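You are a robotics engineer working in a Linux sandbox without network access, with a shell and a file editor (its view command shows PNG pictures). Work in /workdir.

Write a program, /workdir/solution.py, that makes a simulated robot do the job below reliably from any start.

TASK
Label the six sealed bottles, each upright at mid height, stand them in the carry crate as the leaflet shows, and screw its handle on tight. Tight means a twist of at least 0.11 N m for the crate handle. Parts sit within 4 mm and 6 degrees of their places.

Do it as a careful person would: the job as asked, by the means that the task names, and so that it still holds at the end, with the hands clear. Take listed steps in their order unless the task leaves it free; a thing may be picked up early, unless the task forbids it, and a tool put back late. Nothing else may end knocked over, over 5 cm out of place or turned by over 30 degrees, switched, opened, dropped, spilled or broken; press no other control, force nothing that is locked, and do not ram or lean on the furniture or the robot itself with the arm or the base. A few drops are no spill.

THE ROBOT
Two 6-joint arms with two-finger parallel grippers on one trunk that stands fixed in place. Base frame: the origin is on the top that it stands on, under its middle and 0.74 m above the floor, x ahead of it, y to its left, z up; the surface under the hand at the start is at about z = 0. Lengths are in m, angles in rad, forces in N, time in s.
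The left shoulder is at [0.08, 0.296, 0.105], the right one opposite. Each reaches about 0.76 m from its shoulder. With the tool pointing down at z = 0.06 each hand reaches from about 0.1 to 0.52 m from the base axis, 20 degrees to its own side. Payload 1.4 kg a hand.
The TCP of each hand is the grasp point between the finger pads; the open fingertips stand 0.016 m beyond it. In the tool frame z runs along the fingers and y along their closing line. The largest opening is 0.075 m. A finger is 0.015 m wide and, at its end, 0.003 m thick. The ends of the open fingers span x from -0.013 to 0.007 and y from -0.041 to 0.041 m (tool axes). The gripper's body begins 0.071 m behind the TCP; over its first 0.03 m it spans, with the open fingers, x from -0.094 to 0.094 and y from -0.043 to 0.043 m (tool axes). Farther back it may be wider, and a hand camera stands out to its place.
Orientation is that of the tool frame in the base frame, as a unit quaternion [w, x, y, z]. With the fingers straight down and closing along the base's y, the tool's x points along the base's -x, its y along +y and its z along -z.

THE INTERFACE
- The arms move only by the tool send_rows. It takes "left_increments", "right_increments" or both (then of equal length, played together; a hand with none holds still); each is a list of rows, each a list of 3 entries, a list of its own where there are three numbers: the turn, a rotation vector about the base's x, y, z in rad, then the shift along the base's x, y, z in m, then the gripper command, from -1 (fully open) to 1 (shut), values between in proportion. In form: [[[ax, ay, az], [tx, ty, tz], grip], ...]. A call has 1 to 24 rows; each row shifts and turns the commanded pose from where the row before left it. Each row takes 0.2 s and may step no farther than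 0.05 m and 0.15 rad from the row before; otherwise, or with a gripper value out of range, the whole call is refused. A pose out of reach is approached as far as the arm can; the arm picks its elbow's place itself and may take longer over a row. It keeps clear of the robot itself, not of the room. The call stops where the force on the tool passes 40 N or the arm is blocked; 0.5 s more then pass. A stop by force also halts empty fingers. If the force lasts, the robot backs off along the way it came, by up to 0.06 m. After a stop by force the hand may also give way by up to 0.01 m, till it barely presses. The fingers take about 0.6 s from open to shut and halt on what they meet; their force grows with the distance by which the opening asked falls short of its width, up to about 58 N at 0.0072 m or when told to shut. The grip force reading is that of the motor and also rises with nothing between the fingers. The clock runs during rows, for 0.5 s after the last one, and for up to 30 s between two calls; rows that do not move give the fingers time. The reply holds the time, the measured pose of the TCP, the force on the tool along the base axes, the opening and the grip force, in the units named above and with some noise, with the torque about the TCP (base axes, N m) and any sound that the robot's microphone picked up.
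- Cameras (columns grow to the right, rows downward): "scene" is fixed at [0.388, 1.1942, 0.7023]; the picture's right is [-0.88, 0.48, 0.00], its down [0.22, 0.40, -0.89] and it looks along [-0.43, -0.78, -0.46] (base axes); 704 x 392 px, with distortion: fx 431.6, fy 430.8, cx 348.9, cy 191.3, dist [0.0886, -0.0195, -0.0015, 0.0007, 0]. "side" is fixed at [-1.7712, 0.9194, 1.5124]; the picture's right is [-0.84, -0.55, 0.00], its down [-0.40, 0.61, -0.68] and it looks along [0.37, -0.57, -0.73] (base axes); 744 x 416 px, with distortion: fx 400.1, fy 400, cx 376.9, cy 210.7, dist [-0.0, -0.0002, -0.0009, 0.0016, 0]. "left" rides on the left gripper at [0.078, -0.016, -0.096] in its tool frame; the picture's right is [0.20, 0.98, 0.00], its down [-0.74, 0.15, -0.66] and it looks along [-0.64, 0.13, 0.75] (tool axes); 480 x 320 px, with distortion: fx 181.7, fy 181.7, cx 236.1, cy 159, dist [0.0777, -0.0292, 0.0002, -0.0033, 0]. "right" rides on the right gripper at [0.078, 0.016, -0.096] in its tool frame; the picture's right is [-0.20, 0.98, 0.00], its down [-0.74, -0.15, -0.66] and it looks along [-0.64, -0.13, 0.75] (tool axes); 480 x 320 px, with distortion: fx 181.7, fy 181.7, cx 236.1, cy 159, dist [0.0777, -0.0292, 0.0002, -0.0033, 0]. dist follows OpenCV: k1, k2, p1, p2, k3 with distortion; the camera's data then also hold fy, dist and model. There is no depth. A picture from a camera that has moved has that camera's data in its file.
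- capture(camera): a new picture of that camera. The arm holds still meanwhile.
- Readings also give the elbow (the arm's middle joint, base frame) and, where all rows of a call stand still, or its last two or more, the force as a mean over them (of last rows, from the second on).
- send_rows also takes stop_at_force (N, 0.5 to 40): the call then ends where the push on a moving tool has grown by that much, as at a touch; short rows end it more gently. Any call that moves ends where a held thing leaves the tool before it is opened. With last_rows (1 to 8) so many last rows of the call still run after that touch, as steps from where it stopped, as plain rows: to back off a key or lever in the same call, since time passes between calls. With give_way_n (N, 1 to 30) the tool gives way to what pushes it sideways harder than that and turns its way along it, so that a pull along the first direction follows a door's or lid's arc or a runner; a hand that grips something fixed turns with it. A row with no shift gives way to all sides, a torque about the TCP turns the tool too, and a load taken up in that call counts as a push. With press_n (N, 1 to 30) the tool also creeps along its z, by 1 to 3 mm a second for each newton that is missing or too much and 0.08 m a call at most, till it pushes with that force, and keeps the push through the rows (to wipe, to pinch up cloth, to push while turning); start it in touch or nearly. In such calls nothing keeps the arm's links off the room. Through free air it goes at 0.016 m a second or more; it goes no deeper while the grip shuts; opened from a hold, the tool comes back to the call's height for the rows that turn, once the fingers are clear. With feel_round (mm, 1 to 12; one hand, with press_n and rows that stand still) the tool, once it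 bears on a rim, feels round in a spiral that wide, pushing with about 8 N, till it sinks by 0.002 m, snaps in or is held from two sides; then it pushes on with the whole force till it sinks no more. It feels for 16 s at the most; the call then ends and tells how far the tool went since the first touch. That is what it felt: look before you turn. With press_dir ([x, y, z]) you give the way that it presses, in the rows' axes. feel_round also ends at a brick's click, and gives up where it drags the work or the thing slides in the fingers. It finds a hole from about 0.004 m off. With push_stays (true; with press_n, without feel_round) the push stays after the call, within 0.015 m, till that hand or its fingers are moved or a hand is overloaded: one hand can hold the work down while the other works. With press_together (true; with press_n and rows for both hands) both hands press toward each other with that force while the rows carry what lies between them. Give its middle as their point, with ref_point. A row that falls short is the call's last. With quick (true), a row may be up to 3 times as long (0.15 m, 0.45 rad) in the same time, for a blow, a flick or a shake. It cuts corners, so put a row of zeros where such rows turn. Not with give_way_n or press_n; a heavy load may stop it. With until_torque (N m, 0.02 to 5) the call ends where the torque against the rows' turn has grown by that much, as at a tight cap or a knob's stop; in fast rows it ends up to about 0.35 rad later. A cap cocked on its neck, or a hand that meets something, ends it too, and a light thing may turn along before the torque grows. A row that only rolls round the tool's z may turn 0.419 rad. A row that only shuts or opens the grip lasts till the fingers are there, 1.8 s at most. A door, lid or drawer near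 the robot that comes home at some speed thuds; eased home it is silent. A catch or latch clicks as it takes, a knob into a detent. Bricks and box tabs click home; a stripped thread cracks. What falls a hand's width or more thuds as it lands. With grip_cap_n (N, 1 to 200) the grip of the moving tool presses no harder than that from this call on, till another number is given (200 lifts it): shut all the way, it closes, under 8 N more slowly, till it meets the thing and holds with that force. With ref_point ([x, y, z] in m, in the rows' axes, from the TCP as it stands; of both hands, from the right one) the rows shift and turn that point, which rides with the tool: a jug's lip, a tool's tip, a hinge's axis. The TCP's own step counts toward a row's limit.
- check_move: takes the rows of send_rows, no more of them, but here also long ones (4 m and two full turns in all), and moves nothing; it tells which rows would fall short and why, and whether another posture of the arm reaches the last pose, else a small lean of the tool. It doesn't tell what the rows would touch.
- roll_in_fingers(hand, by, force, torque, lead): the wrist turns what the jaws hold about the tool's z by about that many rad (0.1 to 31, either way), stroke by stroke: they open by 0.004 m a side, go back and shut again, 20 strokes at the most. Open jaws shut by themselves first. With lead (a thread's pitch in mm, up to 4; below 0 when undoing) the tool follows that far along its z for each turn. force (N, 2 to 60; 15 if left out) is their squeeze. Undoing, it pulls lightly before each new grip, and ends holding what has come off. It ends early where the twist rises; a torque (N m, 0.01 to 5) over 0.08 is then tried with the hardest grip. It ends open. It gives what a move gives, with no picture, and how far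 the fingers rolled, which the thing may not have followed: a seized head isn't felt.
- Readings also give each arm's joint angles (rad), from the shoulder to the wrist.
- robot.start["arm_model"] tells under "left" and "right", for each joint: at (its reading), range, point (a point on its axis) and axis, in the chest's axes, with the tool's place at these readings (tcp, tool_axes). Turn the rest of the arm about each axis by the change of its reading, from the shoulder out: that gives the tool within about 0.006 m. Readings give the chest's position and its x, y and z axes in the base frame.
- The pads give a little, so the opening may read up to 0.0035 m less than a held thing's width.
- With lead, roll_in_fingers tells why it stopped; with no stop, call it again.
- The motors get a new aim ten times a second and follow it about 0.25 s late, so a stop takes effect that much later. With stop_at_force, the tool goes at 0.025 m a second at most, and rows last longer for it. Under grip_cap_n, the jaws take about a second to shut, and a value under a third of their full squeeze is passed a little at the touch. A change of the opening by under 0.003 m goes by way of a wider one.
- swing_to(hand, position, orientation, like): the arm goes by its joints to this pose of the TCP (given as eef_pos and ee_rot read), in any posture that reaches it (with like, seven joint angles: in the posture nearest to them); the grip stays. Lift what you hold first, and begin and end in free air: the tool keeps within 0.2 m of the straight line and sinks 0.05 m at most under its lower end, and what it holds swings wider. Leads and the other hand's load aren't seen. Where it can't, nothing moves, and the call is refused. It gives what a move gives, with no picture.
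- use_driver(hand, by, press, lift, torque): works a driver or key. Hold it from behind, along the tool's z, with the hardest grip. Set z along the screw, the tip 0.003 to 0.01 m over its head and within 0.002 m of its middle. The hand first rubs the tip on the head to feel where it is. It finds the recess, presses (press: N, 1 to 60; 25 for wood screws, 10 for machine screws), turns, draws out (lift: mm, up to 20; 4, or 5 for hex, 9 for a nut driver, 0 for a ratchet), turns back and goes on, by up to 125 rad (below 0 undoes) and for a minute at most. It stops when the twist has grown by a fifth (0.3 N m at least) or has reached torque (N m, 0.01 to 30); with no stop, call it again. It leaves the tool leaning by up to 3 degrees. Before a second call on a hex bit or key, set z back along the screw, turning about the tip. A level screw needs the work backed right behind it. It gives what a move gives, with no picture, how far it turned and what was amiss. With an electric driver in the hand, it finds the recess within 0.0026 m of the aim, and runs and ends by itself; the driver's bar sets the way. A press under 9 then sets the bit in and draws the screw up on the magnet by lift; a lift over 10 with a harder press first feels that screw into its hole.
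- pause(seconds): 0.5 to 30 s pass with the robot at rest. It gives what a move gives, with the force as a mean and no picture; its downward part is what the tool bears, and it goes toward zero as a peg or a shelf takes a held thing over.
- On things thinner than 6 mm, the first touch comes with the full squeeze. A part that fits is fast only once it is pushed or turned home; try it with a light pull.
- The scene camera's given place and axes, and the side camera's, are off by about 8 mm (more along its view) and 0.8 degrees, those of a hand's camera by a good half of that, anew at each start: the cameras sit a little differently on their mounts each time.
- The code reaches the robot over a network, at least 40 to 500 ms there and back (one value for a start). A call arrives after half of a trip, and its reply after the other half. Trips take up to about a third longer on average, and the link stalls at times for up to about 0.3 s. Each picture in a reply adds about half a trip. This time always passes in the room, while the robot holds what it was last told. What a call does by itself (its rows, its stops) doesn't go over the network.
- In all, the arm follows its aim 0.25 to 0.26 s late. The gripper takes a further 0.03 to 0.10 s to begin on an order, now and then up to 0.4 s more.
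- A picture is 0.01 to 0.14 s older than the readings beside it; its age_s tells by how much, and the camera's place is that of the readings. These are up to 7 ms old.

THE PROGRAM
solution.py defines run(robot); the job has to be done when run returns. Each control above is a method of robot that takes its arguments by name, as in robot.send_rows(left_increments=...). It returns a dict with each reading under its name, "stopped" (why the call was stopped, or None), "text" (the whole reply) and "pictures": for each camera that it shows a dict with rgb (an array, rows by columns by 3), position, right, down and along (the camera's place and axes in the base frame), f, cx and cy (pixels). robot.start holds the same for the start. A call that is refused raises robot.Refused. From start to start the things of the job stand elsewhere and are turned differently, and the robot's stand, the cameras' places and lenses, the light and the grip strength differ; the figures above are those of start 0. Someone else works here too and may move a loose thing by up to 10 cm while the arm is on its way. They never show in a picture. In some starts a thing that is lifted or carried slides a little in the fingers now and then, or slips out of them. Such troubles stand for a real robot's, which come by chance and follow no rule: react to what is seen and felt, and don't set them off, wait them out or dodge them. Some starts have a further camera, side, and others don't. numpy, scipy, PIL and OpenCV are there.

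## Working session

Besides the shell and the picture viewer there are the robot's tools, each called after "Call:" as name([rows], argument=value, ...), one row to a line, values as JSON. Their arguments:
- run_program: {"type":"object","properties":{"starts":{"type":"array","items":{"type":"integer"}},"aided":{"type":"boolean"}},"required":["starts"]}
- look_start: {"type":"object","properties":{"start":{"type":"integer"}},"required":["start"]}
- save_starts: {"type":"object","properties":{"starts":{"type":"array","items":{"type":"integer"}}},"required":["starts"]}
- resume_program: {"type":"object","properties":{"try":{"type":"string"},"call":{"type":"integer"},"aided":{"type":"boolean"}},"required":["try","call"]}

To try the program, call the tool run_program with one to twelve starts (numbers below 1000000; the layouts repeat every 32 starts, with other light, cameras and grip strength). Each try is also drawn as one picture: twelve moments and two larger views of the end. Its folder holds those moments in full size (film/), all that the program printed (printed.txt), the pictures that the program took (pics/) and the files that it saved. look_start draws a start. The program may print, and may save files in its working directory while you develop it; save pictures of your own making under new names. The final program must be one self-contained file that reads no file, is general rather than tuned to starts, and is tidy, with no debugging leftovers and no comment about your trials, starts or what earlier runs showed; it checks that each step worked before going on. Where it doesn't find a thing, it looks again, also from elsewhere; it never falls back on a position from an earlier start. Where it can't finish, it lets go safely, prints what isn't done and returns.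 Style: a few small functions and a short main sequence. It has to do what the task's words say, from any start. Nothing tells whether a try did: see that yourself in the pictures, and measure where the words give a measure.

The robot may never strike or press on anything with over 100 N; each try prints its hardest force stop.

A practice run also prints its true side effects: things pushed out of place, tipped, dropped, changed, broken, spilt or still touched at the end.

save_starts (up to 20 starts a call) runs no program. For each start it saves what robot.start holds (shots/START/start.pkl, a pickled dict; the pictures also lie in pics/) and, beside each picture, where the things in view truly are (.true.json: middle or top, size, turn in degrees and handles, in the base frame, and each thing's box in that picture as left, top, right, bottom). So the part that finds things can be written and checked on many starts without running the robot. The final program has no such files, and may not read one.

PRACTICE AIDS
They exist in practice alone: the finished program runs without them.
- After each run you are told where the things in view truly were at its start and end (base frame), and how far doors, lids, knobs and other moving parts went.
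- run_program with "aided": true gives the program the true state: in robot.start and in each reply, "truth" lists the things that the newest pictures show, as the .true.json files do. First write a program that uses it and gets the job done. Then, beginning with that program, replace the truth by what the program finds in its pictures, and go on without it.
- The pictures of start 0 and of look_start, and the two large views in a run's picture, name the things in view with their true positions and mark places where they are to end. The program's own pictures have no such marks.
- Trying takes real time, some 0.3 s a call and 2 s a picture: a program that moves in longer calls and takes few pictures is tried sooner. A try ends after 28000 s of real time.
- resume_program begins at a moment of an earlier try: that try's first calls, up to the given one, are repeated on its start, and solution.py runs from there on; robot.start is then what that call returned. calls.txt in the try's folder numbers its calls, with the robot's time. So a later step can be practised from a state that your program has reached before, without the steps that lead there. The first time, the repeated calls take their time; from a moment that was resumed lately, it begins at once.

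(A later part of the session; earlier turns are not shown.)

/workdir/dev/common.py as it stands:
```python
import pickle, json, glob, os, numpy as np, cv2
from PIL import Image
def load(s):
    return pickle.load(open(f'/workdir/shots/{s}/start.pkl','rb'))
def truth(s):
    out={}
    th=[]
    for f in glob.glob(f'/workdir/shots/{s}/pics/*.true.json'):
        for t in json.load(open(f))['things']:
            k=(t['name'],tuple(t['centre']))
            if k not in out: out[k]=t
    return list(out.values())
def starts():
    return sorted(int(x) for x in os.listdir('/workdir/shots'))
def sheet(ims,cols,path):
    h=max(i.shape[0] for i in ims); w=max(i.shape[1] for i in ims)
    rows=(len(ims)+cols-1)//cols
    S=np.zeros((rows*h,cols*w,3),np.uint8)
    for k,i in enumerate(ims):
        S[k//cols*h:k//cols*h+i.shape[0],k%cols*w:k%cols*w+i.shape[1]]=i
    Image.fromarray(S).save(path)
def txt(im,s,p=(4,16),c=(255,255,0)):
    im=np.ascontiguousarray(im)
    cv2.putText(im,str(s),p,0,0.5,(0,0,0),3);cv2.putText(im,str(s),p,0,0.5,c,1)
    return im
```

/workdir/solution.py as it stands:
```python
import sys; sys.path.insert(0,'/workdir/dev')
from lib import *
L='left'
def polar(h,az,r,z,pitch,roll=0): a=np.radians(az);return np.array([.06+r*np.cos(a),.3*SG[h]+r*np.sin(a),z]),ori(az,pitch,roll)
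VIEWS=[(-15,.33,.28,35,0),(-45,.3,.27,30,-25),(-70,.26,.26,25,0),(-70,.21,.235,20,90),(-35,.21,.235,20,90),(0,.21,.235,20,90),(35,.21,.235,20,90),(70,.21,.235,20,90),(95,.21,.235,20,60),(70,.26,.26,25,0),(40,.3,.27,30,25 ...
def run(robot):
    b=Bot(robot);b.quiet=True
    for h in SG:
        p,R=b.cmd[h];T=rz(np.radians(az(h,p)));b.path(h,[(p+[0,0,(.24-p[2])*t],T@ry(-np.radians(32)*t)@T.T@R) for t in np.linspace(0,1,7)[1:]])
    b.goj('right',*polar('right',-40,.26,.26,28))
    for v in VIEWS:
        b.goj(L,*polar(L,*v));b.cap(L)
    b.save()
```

Call:
run_program(starts=[56,57,58,59,60,61,62,63,65,70,72,76], aided=true)

```text
start 56: the program ran to its end; ended at 34 s after 29 calls; force stops 0; side effects: none; picture: runs/030_start56/film.png
truly, at the start (base frame, m): carry crate middle [0.404, 0.379, 0.031], turned 2.0 degrees; sealed bottle middle [0.135, 0.516, 0.079], turned -24.0 degrees; sticky label middle [0.247, 0.194, 0.042], turned 171.0 degrees; sealed bottle middle [0.24, 0.531, 0.079], turned -62.0 degrees; sticky label middle [0.238, 0.14, 0.042], turned 171.0 degrees; sealed bottle middle [0.39, 0.598, 0.079], turned 155.0 degrees; sticky label middle [0.229, 0.086, 0.042], turned 171.0 degrees; sealed bottle middle [0.043, 0.613, 0.079], turned 161.0 degrees; sticky label middle [0.312, 0.184, 0.042], turned 171.0 degrees; sealed bottle middle [0.183, 0.647, 0.079], turned -144.0 degrees; sticky label middle [0.303, 0.129, 0.042], turned 171.0 degrees; sealed bottle middle [0.551, 0.68, 0.079], turned 102.0 degrees; sticky label middle [0.294, 0.075, 0.042], turned 171.0 degrees; crate handle middle [0.437, 0.16, 0.088], turned -119.0 degrees; drip tray middle [0.428, -0.315, 0.011], turned -90.0 degrees; stand base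 middle [0.318, -0.315, 0.111], turned -90.0 degrees
truly, at the end (base frame, m): carry crate middle [0.404, 0.379, 0.031], turned 2.0 degrees; sealed bottle middle [0.135, 0.516, 0.079], turned -24.0 degrees; sticky label middle [0.247, 0.194, 0.042], turned 171.0 degrees; sealed bottle middle [0.24, 0.531, 0.079], turned -62.0 degrees; sticky label middle [0.238, 0.14, 0.042], turned 171.0 degrees; sealed bottle middle [0.39, 0.598, 0.079], turned 155.0 degrees; sticky label middle [0.229, 0.086, 0.042], turned 171.0 degrees; sealed bottle middle [0.043, 0.613, 0.079], turned 161.0 degrees; sticky label middle [0.312, 0.184, 0.042], turned 171.0 degrees; sealed bottle middle [0.183, 0.647, 0.079], turned -144.0 degrees; sticky label middle [0.303, 0.129, 0.042], turned 171.0 degrees; sealed bottle middle [0.551, 0.68, 0.079], turned 102.0 degrees; sticky label middle [0.294, 0.075, 0.042], turned 171.0 degrees; crate handle middle [0.437, 0.16, 0.088], turned -119.0 degrees; label rack middle [0.27, 0.135, 0.023], turned -99.0 degrees; stand base middle [0.318, -0.315, 0.111], turned -90.0 degrees

start 57: the program ran to its end; ended at 31 s after 29 calls; force stops 0; side effects: none; picture: runs/030_start57/film.png
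truly, at the start (base frame, m): carry crate middle [0.394, 0.361, 0.031], turned 77.0 degrees; sealed bottle middle [0.158, 0.471, 0.079], turned -15.0 degrees; sticky label middle [0.258, 0.183, 0.042], turned -177.0 degrees; sealed bottle middle [0.314, 0.564, 0.079], turned -118.0 degrees; sticky label middle [0.26, 0.128, 0.042], turned -177.0 degrees; sealed bottle middle [0.427, 0.562, 0.079], turned 17.0 degrees; sticky label middle [0.262, 0.073, 0.042], turned -177.0 degrees; sealed bottle middle [0.237, 0.68, 0.079], turned 68.0 degrees; sticky label middle [0.324, 0.186, 0.042], turned -177.0 degrees; sealed bottle middle [0.333, 0.663, 0.079], turned 18.0 degrees; sticky label middle [0.326, 0.131, 0.042], turned -177.0 degrees; sealed bottle middle [0.417, 0.671, 0.079], turned 161.0 degrees; sticky label middle [0.328, 0.076, 0.042], turned -177.0 degrees; crate handle middle [0.451, 0.163, 0.088], turned -71.0 degrees; drip tray middle [0.428, -0.315, 0.011], turned -90.0 degrees; stand base middle [0.318, -0.315, 0.111], turned -90.0 degrees
truly, at the end (base frame, m): carry crate middle [0.394, 0.361, 0.031], turned 77.0 degrees; sealed bottle middle [0.158, 0.471, 0.079], turned -15.0 degrees; sticky label middle [0.258, 0.183, 0.042], turned -177.0 degrees; sealed bottle middle [0.314, 0.564, 0.079], turned -118.0 degrees; sticky label middle [0.26, 0.128, 0.042], turned -177.0 degrees; sealed bottle middle [0.427, 0.562, 0.079], turned 17.0 degrees; sticky label middle [0.262, 0.073, 0.042], turned -177.0 degrees; sealed bottle middle [0.237, 0.68, 0.079], turned 68.0 degrees; sticky label middle [0.324, 0.186, 0.042], turned -177.0 degrees; sealed bottle middle [0.333, 0.663, 0.079], turned 18.0 degrees; sticky label middle [0.326, 0.131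, 0.042], turned -177.0 degrees; sealed bottle middle [0.417, 0.671, 0.079], turned 161.0 degrees; sticky label middle [0.328, 0.076, 0.042], turned -177.0 degrees; crate handle middle [0.451, 0.163, 0.088], turned -71.0 degrees; label rack middle [0.293, 0.13, 0.023], turned -87.0 degrees; stand base middle [0.318, -0.315, 0.111], turned -90.0 degrees

start 58: the program ran to its end; ended at 37 s after 29 calls; force stops 0; side effects: none; picture: runs/030_start58/film.png
truly, at the start (base frame, m): carry crate middle [0.388, 0.369, 0.031], turned -100.0 degrees; sealed bottle middle [0.163, 0.424, 0.079], turned 145.0 degrees; sticky label middle [0.25, 0.195, 0.042], turned -166.0 degrees; sealed bottle middle [0.269, 0.522, 0.079], turned 52.0 degrees; sticky label middle [0.264, 0.142, 0.042], turned -166.0 degrees; sealed bottle middle [0.361, 0.533, 0.079], turned 94.0 degrees; sticky label middle [0.277, 0.089, 0.042], turned -166.0 degrees; sealed bottle middle [0.235, 0.628, 0.079], turned 46.0 degrees; sticky label middle [0.315, 0.211, 0.042], turned -166.0 degrees; sealed bottle middle [0.32, 0.646, 0.079], turned 95.0 degrees; sticky label middle [0.328, 0.158, 0.042], turned -166.0 degrees; sealed bottle middle [0.407, 0.608, 0.079], turned 81.0 degrees; sticky label middle [0.341, 0.105, 0.042], turned -166.0 degrees; crate handle middle [0.438, 0.169, 0.088], turned -74.0 degrees; drip tray middle [0.428, -0.315, 0.011], turned -90.0 degrees; stand base middle [0.318, -0.315, 0.111], turned -90.0 degrees
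truly, at the end (base frame, m): carry crate middle [0.388, 0.369, 0.031], turned -100.0 degrees; sealed bottle middle [0.163, 0.424, 0.079], turned 145.0 degrees; sticky label middle [0.25, 0.195, 0.042], turned -166.0 degrees; sealed bottle middle [0.269, 0.522, 0.079], turned 52.0 degrees; sticky label middle [0.264, 0.142, 0.042], turned -166.0 degrees; sealed bottle middle [0.361, 0.533, 0.079], turned 94.0 degrees; sticky label middle [0.277, 0.089, 0.042], turned -166.0 degrees; sealed bottle middle [0.235, 0.628, 0.079], turned 46.0 degrees; sticky label middle [0.315, 0.211, 0.042], turned -166.0 degrees; sealed bottle middle [0.32, 0.646, 0.079], turned 95.0 degrees; sticky label middle [0.328, 0.158, 0.042], turned -166.0 degrees; sealed bottle middle [0.407, 0.608, 0.079], turned 81.0 degrees; sticky label middle [0.341, 0.105, 0.042], turned -166.0 degrees; crate handle middle [0.438, 0.169, 0.088], turned -74.0 degrees; label rack middle [0.296, 0.15, 0.023], turned -76.0 degrees; stand base middle [0.318, -0.315, 0.111], turned -90.0 degrees

start 59: the program ran to its end; ended at 33 s after 29 calls; force stops 0; side effects: none; picture: runs/030_start59/film.png
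truly, at the start (base frame, m): carry crate middle [0.431, 0.225, 0.031], turned -77.0 degrees; sealed bottle middle [0.156, 0.325, 0.079], turned -7.0 degrees; sticky label middle [0.236, 0.05, 0.042], turned 170.0 degrees; sealed bottle middle [0.316, 0.379, 0.079], turned -19.0 degrees; sticky label middle [0.227, -0.004, 0.042], turned 170.0 degrees; sealed bottle middle [0.479, 0.425, 0.079], turned -152.0 degrees; sticky label middle [0.217, -0.058, 0.042], turned 170.0 degrees; sealed bottle middle [0.085, 0.52, 0.079], turned -134.0 degrees; sticky label middle [0.301, 0.038, 0.042], turned 170.0 degrees; sealed bottle middle [0.262, 0.5, 0.079], turned 16.0 degrees; sticky label middle [0.291, -0.016, 0.042], turned 170.0 degrees; sealed bottle middle [0.352, 0.568, 0.079], turned 133.0 degrees; sticky label middle [0.282, -0.07, 0.042], turned 170.0 degrees; crate handle middle [0.46, 0.06, 0.088], turned -62.0 degrees; filling funnel middle [0.436, -0.253, 0.041], turned -90.0 degrees; filling funnel middle [0.348, -0.253, 0.041], turned -90.0 degrees
truly, at the end (base frame, m): carry crate middle [0.431, 0.225, 0.031], turned -77.0 degrees; sealed bottle middle [0.156, 0.325, 0.079], turned -7.0 degrees; sticky label middle [0.236, 0.05, 0.042], turned 170.0 degrees; sealed bottle middle [0.316, 0.379, 0.079], turned -19.0 degrees; sticky label middle [0.227, -0.004, 0.042], turned 170.0 degrees; sealed bottle middle [0.479, 0.425, 0.079], turned -152.0 degrees; sticky label middle [0.217, -0.058, 0.042], turned 170.0 degrees; sealed bottle middle [0.085, 0.52, 0.079], turned -134.0 degrees; sticky label middle [0.301, 0.038, 0.042], turned 170.0 degrees; sealed bottle middle [0.262, 0.5, 0.079], turned 16.0 degrees; sticky label middle [0.291, -0.016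, 0.042], turned 170.0 degrees; sealed bottle middle [0.352, 0.568, 0.079], turned 133.0 degrees; sticky label middle [0.282, -0.07, 0.042], turned 170.0 degrees; crate handle middle [0.46, 0.06, 0.088], turned -62.0 degrees; bottle cradle middle [0.253, 0.245, 0.018], turned -90.0 degrees; stand base middle [0.318, -0.465, 0.111], turned -90.0 degrees

start 60: the program ran to its end; ended at 32 s after 29 calls; force stops 0; side effects: none; picture: runs/030_start60/film.png
truly, at the start (base frame, m): carry crate middle [0.415, 0.222, 0.031], turned -65.0 degrees; sealed bottle middle [0.207, 0.386, 0.079], turned -109.0 degrees; sticky label middle [0.248, 0.05, 0.042], turned 177.0 degrees; sealed bottle middle [0.295, 0.391, 0.079], turned -116.0 degrees; sticky label middle [0.245, -0.005, 0.042], turned 177.0 degrees; sealed bottle middle [0.385, 0.387, 0.079], turned 17.0 degrees; sticky label middle [0.242, -0.06, 0.042], turned 177.0 degrees; sealed bottle middle [0.18, 0.522, 0.079], turned -68.0 degrees; sticky label middle [0.314, 0.046, 0.042], turned 177.0 degrees; sealed bottle middle [0.462, 0.399, 0.079], turned 94.0 degrees; sticky label middle [0.311, -0.009, 0.042], turned 177.0 degrees; sealed bottle middle [0.451, 0.512, 0.079], turned 34.0 degrees; sticky label middle [0.308, -0.063, 0.042], turned 177.0 degrees; crate handle middle [0.466, 0.034, 0.088], turned -104.0 degrees; filling funnel middle [0.436, -0.253, 0.041], turned -90.0 degrees; filling funnel middle [0.348, -0.253, 0.041], turned -90.0 degrees
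truly, at the end (base frame, m): carry crate middle [0.415, 0.222, 0.031], turned -65.0 degrees; sealed bottle middle [0.207, 0.386, 0.079], turned -109.0 degrees; sticky label middle [0.248, 0.05, 0.042], turned 177.0 degrees; sealed bottle middle [0.295, 0.391, 0.079], turned -116.0 degrees; sticky label middle [0.245, -0.005, 0.042], turned 177.0 degrees; sealed bottle middle [0.385, 0.387, 0.079], turned 17.0 degrees; sticky label middle [0.242, -0.06, 0.042], turned 177.0 degrees; sealed bottle middle [0.18, 0.522, 0.079], turned -68.0 degrees; sticky label middle [0.314, 0.046, 0.042], turned 177.0 degrees; sealed bottle middle [0.462, 0.399, 0.079], turned 94.0 degrees; sticky label middle [0.311, -0.009, 0.042], turned 177.0 degrees; sealed bottle middle [0.451, 0.512, 0.079], turned 34.0 degrees; sticky label middle [0.308, -0.063, 0.042], turned 177.0 degrees; crate handle middle [0.466, 0.034, 0.088], turned -104.0 degrees; bottle cradle middle [0.253, 0.245, 0.018], turned -90.0 degrees; stand base middle [0.318, -0.465, 0.111], turned -90.0 degrees

start 61: the program ran to its end; ended at 32 s after 29 calls; force stops 0; side effects: none; picture: runs/030_start61/film.png
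truly, at the start (base frame, m): carry crate middle [0.396, 0.209, 0.031], turned -85.0 degrees; sealed bottle middle [0.173, 0.322, 0.079], turned 127.0 degrees; sticky label middle [0.162, 0.073, 0.042], turned 180.0 degrees; sealed bottle middle [0.314, 0.364, 0.079], turned 158.0 degrees; sticky label middle [0.162, 0.018, 0.042], turned 180.0 degrees; sealed bottle middle [0.424, 0.405, 0.079], turned 16.0 degrees; sticky label middle [0.162, -0.037, 0.042], turned 180.0 degrees; sealed bottle middle [0.186, 0.426, 0.079], turned 5.0 degrees; sticky label middle [0.228, 0.073, 0.042], turned 180.0 degrees; sealed bottle middle [0.279, 0.491, 0.079], turned -132.0 degrees; sticky label middle [0.228, 0.018, 0.042], turned 180.0 degrees; sealed bottle middle [0.437, 0.483, 0.079], turned 13.0 degrees; sticky label middle [0.228, -0.037, 0.042], turned 180.0 degrees; crate handle middle [0.378, 0.012, 0.088], turned -76.0 degrees; filling funnel middle [0.436, -0.303, 0.041], turned -90.0 degrees; filling funnel middle [0.348, -0.303, 0.041], turned -90.0 degrees
truly, at the end (base frame, m): carry crate middle [0.396, 0.209, 0.031], turned -85.0 degrees; sealed bottle middle [0.173, 0.322, 0.079], turned 127.0 degrees; sticky label middle [0.162, 0.073, 0.042], turned 180.0 degrees; sealed bottle middle [0.314, 0.364, 0.079], turned 158.0 degrees; sticky label middle [0.162, 0.018, 0.042], turned 180.0 degrees; sealed bottle middle [0.424, 0.405, 0.079], turned 16.0 degrees; sticky label middle [0.162, -0.037, 0.042], turned 180.0 degrees; sealed bottle middle [0.186, 0.426, 0.079], turned 5.0 degrees; sticky label middle [0.228, 0.073, 0.042], turned 180.0 degrees; sealed bottle middle [0.279, 0.491, 0.079], turned -132.0 degrees; sticky label middle [0.228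, 0.018, 0.042], turned 180.0 degrees; sealed bottle middle [0.437, 0.483, 0.079], turned 13.0 degrees; sticky label middle [0.228, -0.037, 0.042], turned 180.0 degrees; crate handle middle [0.378, 0.012, 0.088], turned -76.0 degrees; bottle cradle middle [0.253, 0.195, 0.018], turned -90.0 degrees; stand base middle [0.318, -0.515, 0.111], turned -90.0 degrees

start 62: the program ran to its end; ended at 36 s after 29 calls; force stops 0; side effects: none; picture: runs/030_start62/film.png
truly, at the start (base frame, m): carry crate middle [0.323, 0.256, 0.031], turned -91.0 degrees; sealed bottle middle [0.189, 0.381, 0.079], turned 64.0 degrees; sticky label middle [0.211, 0.045, 0.042], turned -175.0 degrees; sealed bottle middle [0.298, 0.401, 0.079], turned -34.0 degrees; sticky label middle [0.216, -0.01, 0.042], turned -175.0 degrees; sealed bottle middle [0.39, 0.429, 0.079], turned 1.0 degrees; sticky label middle [0.22, -0.064, 0.042], turned -175.0 degrees; sealed bottle middle [0.128, 0.531, 0.025], turned -25.0 degrees; sticky label middle [0.276, 0.051, 0.042], turned -175.0 degrees; sealed bottle middle [0.32, 0.517, 0.079], turned 115.0 degrees; sticky label middle [0.281, -0.004, 0.042], turned -175.0 degrees; sealed bottle middle [0.211, 0.525, 0.079], turned 117.0 degrees; sticky label middle [0.286, -0.058, 0.042], turned -175.0 degrees; crate handle middle [0.48, 0.052, 0.088], turned -112.0 degrees; filling funnel middle [0.386, -0.253, 0.041], turned -90.0 degrees; filling funnel middle [0.298, -0.253, 0.041], turned -90.0 degrees
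truly, at the end (base frame, m): carry crate middle [0.323, 0.256, 0.031], turned -91.0 degrees; sealed bottle middle [0.189, 0.381, 0.079], turned 64.0 degrees; sticky label middle [0.211, 0.045, 0.042], turned -175.0 degrees; sealed bottle middle [0.298, 0.401, 0.079], turned -34.0 degrees; sticky label middle [0.216, -0.01, 0.042], turned -175.0 degrees; sealed bottle middle [0.39, 0.429, 0.079], turned 1.0 degrees; sticky label middle [0.22, -0.064, 0.042], turned -175.0 degrees; sealed bottle middle [0.128, 0.531, 0.025], turned -25.0 degrees; sticky label middle [0.276, 0.051, 0.042], turned -175.0 degrees; sealed bottle middle [0.32, 0.517, 0.079], turned 115.0 degrees; sticky label middle [0.281, -0.004, 0.042], turned -175.0 degrees; sealed bottle middle [0.211, 0.525, 0.079], turned 117.0 degrees; sticky label middle [0.286, -0.058, 0.042], turned -175.0 degrees; crate handle middle [0.48, 0.052, 0.088], turned -112.0 degrees; bottle cradle middle [0.203, 0.245, 0.018], turned -90.0 degrees; stand base middle [0.268, -0.465, 0.111], turned -90.0 degrees

start 63: the program ran to its end; ended at 30 s after 29 calls; force stops 0; side effects: none; picture: runs/030_start63/film.png
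truly, at the start (base frame, m): carry crate middle [0.312, 0.175, 0.031], turned 0.0 degrees; sealed bottle middle [0.111, 0.415, 0.079], turned -2.0 degrees; sticky label middle [0.124, 0.006, 0.042], turned -153.0 degrees; sealed bottle middle [0.23, 0.352, 0.025], turned 2.0 degrees; sticky label middle [0.149, -0.042, 0.042], turned -153.0 degrees; sealed bottle middle [0.336, 0.487, 0.025], turned -22.0 degrees; sticky label middle [0.175, -0.091, 0.042], turned -153.0 degrees; sealed bottle middle [0.065, 0.491, 0.079], turned 143.0 degrees; sticky label middle [0.183, 0.037, 0.042], turned -153.0 degrees; sealed bottle middle [0.279, 0.513, 0.079], turned 21.0 degrees; sticky label middle [0.208, -0.012, 0.042], turned -153.0 degrees; sealed bottle middle [0.408, 0.454, 0.079], turned -154.0 degrees; sticky label middle [0.233, -0.061, 0.042], turned -153.0 degrees; crate handle middle [0.329, -0.03, 0.088], turned -91.0 degrees; filling funnel middle [0.336, -0.303, 0.041], turned -90.0 degrees; funnel lid middle [0.336, -0.213, 0.013], turned -90.0 degrees
truly, at the end (base frame, m): carry crate middle [0.312, 0.175, 0.031], turned 0.0 degrees; sealed bottle middle [0.111, 0.415, 0.079], turned -2.0 degrees; sticky label middle [0.124, 0.006, 0.042], turned -153.0 degrees; sealed bottle middle [0.23, 0.352, 0.025], turned 2.0 degrees; sticky label middle [0.149, -0.042, 0.042], turned -153.0 degrees; sealed bottle middle [0.336, 0.487, 0.025], turned -22.0 degrees; sticky label middle [0.175, -0.091, 0.042], turned -153.0 degrees; sealed bottle middle [0.065, 0.491, 0.079], turned 143.0 degrees; sticky label middle [0.183, 0.037, 0.042], turned -153.0 degrees; sealed bottle middle [0.279, 0.513, 0.079], turned 21.0 degrees; sticky label middle [0.208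, -0.012, 0.042], turned -153.0 degrees; sealed bottle middle [0.408, 0.454, 0.079], turned -154.0 degrees; sticky label middle [0.233, -0.061, 0.042], turned -153.0 degrees; crate handle middle [0.329, -0.03, 0.088], turned -91.0 degrees; bottle cradle middle [0.153, 0.195, 0.018], turned -90.0 degrees; stand base middle [0.218, -0.515, 0.111], turned -90.0 degrees

start 65: the simulator could not run this start; take another

start 70: the program ran to its end; ended at 36 s after 29 calls; force stops 0; side effects: none; picture: runs/030_start70/film.png
truly, at the start (base frame, m): carry crate middle [0.397, 0.155, 0.031], turned 111.0 degrees; sealed bottle middle [0.203, 0.345, 0.079], turned 56.0 degrees; sticky label middle [0.288, -0.006, 0.042], turned 171.0 degrees; sealed bottle middle [0.327, 0.356, 0.079], turned -3.0 degrees; sticky label middle [0.28, -0.06, 0.042], turned 171.0 degrees; sealed bottle middle [0.413, 0.369, 0.079], turned -88.0 degrees; sticky label middle [0.272, -0.115, 0.042], turned 171.0 degrees; sealed bottle middle [0.156, 0.539, 0.079], turned 141.0 degrees; sticky label middle [0.354, -0.016, 0.042], turned 171.0 degrees; sealed bottle middle [0.42, 0.446, 0.079], turned 122.0 degrees; sticky label middle [0.345, -0.07, 0.042], turned 171.0 degrees; sealed bottle middle [0.532, 0.51, 0.079], turned 40.0 degrees; sticky label middle [0.337, -0.125, 0.042], turned 171.0 degrees; crate handle middle [0.441, 0.007, 0.088], turned -90.0 degrees; filling funnel middle [0.436, -0.303, 0.041], turned -90.0 degrees; filling funnel middle [0.348, -0.303, 0.041], turned -90.0 degrees
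truly, at the end (base frame, m): carry crate middle [0.397, 0.155, 0.031], turned 111.0 degrees; sealed bottle middle [0.203, 0.345, 0.079], turned 56.0 degrees; sticky label middle [0.288, -0.006, 0.042], turned 171.0 degrees; sealed bottle middle [0.327, 0.356, 0.079], turned -3.0 degrees; sticky label middle [0.28, -0.06, 0.042], turned 171.0 degrees; sealed bottle middle [0.413, 0.369, 0.079], turned -88.0 degrees; sticky label middle [0.272, -0.115, 0.042], turned 171.0 degrees; sealed bottle middle [0.156, 0.539, 0.079], turned 141.0 degrees; sticky label middle [0.354, -0.016, 0.042], turned 171.0 degrees; sealed bottle middle [0.42, 0.446, 0.079], turned 122.0 degrees; sticky label middle [0.345, -0.07, 0.042], turned 171.0 degrees; sealed bottle middle [0.532, 0.51, 0.079], turned 40.0 degrees; sticky label middle [0.337, -0.125, 0.042], turned 171.0 degrees; crate handle middle [0.441, 0.007, 0.088], turned -90.0 degrees; bottle cradle middle [0.253, 0.195, 0.018], turned -90.0 degrees; stand base middle [0.318, -0.515, 0.111], turned -90.0 degrees

start 72: the program ran to its end; ended at 38 s after 29 calls; force stops 0; side effects: none; picture: runs/030_start72/film.png
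truly, at the start (base frame, m): carry crate middle [0.41, 0.215, 0.031], turned -84.0 degrees; sealed bottle middle [0.182, 0.406, 0.079], turned -147.0 degrees; sticky label middle [0.291, 0.046, 0.042], turned 158.0 degrees; sealed bottle middle [0.269, 0.375, 0.079], turned -101.0 degrees; sticky label middle [0.271, -0.005, 0.042], turned 158.0 degrees; sealed bottle middle [0.437, 0.408, 0.079], turned -89.0 degrees; sticky label middle [0.251, -0.056, 0.042], turned 158.0 degrees; sealed bottle middle [0.048, 0.538, 0.025], turned 1.0 degrees; sticky label middle [0.353, 0.022, 0.042], turned 158.0 degrees; sealed bottle middle [0.339, 0.449, 0.079], turned -97.0 degrees; sticky label middle [0.332, -0.029, 0.042], turned 158.0 degrees; sealed bottle middle [0.503, 0.543, 0.079], turned 31.0 degrees; sticky label middle [0.312, -0.08, 0.042], turned 158.0 degrees; crate handle middle [0.447, 0.014, 0.088], turned -98.0 degrees; filling funnel middle [0.436, -0.253, 0.041], turned -90.0 degrees; filling funnel middle [0.348, -0.253, 0.041], turned -90.0 degrees
truly, at the end (base frame, m): carry crate middle [0.41, 0.215, 0.031], turned -84.0 degrees; sealed bottle middle [0.182, 0.406, 0.079], turned -147.0 degrees; sticky label middle [0.291, 0.046, 0.042], turned 158.0 degrees; sealed bottle middle [0.269, 0.375, 0.079], turned -101.0 degrees; sticky label middle [0.271, -0.005, 0.042], turned 158.0 degrees; sealed bottle middle [0.437, 0.408, 0.079], turned -89.0 degrees; sticky label middle [0.251, -0.056, 0.042], turned 158.0 degrees; sealed bottle middle [0.048, 0.538, 0.025], turned 1.0 degrees; sticky label middle [0.353, 0.022, 0.042], turned 158.0 degrees; sealed bottle middle [0.339, 0.449, 0.079], turned -97.0 degrees; sticky label middle [0.332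, -0.029, 0.042], turned 158.0 degrees; sealed bottle middle [0.503, 0.543, 0.079], turned 31.0 degrees; sticky label middle [0.312, -0.08, 0.042], turned 158.0 degrees; crate handle middle [0.447, 0.014, 0.088], turned -98.0 degrees; bottle cradle middle [0.253, 0.245, 0.018], turned -90.0 degrees; stand base middle [0.318, -0.465, 0.111], turned -90.0 degrees

start 76: the program ran to its end; ended at 38 s after 29 calls; force stops 0; side effects: none; picture: runs/030_start76/film.png
truly, at the start (base frame, m): carry crate middle [0.425, 0.203, 0.031], turned -78.0 degrees; sealed bottle middle [0.158, 0.315, 0.079], turned 125.0 degrees; sticky label middle [0.261, 0.055, 0.042], turned 167.0 degrees; sealed bottle middle [0.402, 0.35, 0.079], turned -26.0 degrees; sticky label middle [0.248, 0.002, 0.042], turned 167.0 degrees; sealed bottle middle [0.491, 0.351, 0.079], turned 127.0 degrees; sticky label middle [0.236, -0.052, 0.042], turned 167.0 degrees; sealed bottle middle [0.249, 0.36, 0.079], turned -112.0 degrees; sticky label middle [0.325, 0.04, 0.042], turned 167.0 degrees; sealed bottle middle [0.304, 0.493, 0.079], turned 141.0 degrees; sticky label middle [0.313, -0.013, 0.042], turned 167.0 degrees; sealed bottle middle [0.408, 0.463, 0.079], turned -133.0 degrees; sticky label middle [0.3, -0.067, 0.042], turned 167.0 degrees; crate handle middle [0.443, 0.054, 0.088], turned -86.0 degrees; filling funnel middle [0.436, -0.303, 0.041], turned -90.0 degrees; filling funnel middle [0.348, -0.303, 0.041], turned -90.0 degrees
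truly, at the end (base frame, m): carry crate middle [0.425, 0.203, 0.031], turned -78.0 degrees; sealed bottle middle [0.158, 0.315, 0.079], turned 125.0 degrees; sticky label middle [0.261, 0.055, 0.042], turned 167.0 degrees; sealed bottle middle [0.402, 0.35, 0.079], turned -26.0 degrees; sticky label middle [0.248, 0.002, 0.042], turned 167.0 degrees; sealed bottle middle [0.491, 0.351, 0.079], turned 127.0 degrees; sticky label middle [0.236, -0.052, 0.042], turned 167.0 degrees; sealed bottle middle [0.249, 0.36, 0.079], turned -112.0 degrees; sticky label middle [0.325, 0.04, 0.042], turned 167.0 degrees; sealed bottle middle [0.304, 0.493, 0.079], turned 141.0 degrees; sticky label middle [0.313, -0.013, 0.042], turned 167.0 degrees; sealed bottle middle [0.408, 0.463, 0.079], turned -133.0 degrees; sticky label middle [0.3, -0.067, 0.042], turned 167.0 degrees; crate handle middle [0.443, 0.054, 0.088], turned -86.0 degrees; bottle cradle middle [0.253, 0.195, 0.018], turned -90.0 degrees; stand base middle [0.318, -0.515, 0.111], turned -90.0 degrees
```

```bash
cd /workdir; cp solution.py dev/survey028.py
```

```text
(no output)
```

View /workdir/tmp/v.png

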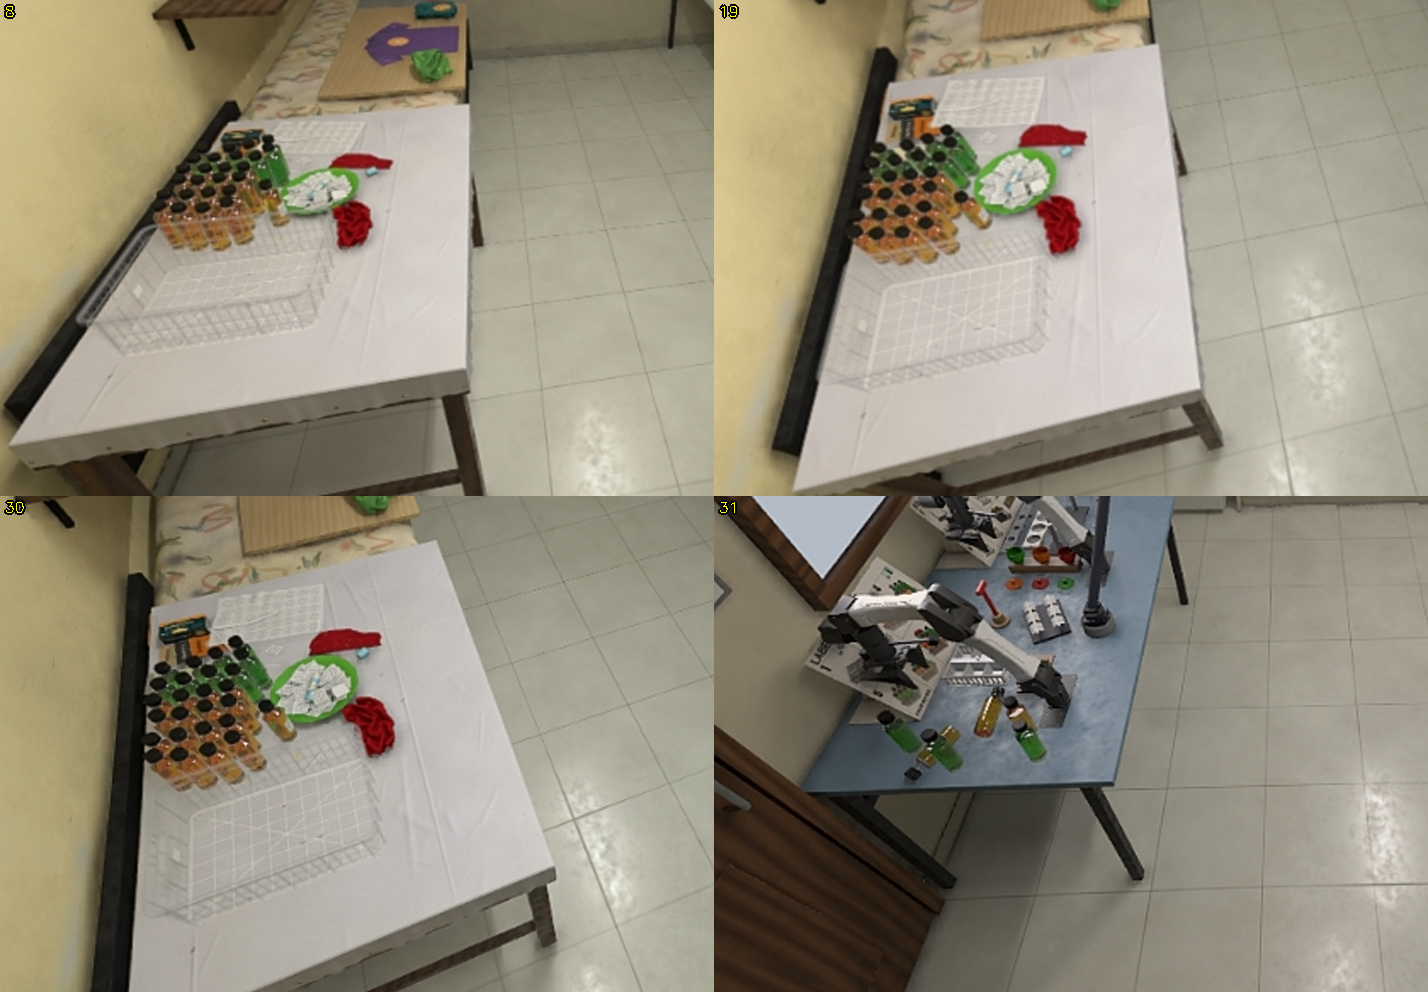

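```bash
cd /workdir/dev; python3 - <<'EOF'
from common import *
fs=sorted(glob.glob('../runs/030_start63/pics/*_left.png'))
sheet([txt(cv2.resize(np.array(Image.open(f).convert('RGB'))[::-1,::-1],None,fx=.85,fy=.85,interpolation=cv2.INTER_AREA),i) for i,f in enumerate(fs[1:13])],4,'../tmp/v.png');print(len(fs))
EOF
```

```text
14
```

```bash
cd /workdir; ls dev runs tmp | head -150
```

```text
dev:
__pycache__
common.py
errfit.py
fit009.py
geom.py
kin.py
kin0.py
lib.py
plan.py
survey028.py
view.py
vis.py

runs:
002_start1
004_start0
005_start0
006_start0
007_start0
008_start0
009_start0
009_start11
009_start25
010_start0
011_start0
012_start0
013_start0
014_start0
015_start0
016_start0
017_start0
018_start0
019_start0
020_start0
021_start0
022_start0
023_start0
024_start0
025_start0
025_start11
026_start0
027_start0
028_start32
028_start34
028_start35
028_start36
028_start37
028_start38
028_start39
028_start40
028_start41
028_start42
028_start43
029_start45
029_start46
029_start47
029_start48
029_start49
029_start50
029_start51
029_start52
029_start53
029_start54
029_start55
030_start56
030_start57
030_start58
030_start59
030_start60
030_start61
030_start62
030_start63
030_start70
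030_start72
030_start76

tmp:
009_start0_fit.pkl
009_start11_fit.pkl
009_start25_fit.pkl
C.pkl
C2.pkl
O_new.pkl
p7.png
sc0.png
sc1.png
sc2.png
sc3.png
v.png
v2.png
```

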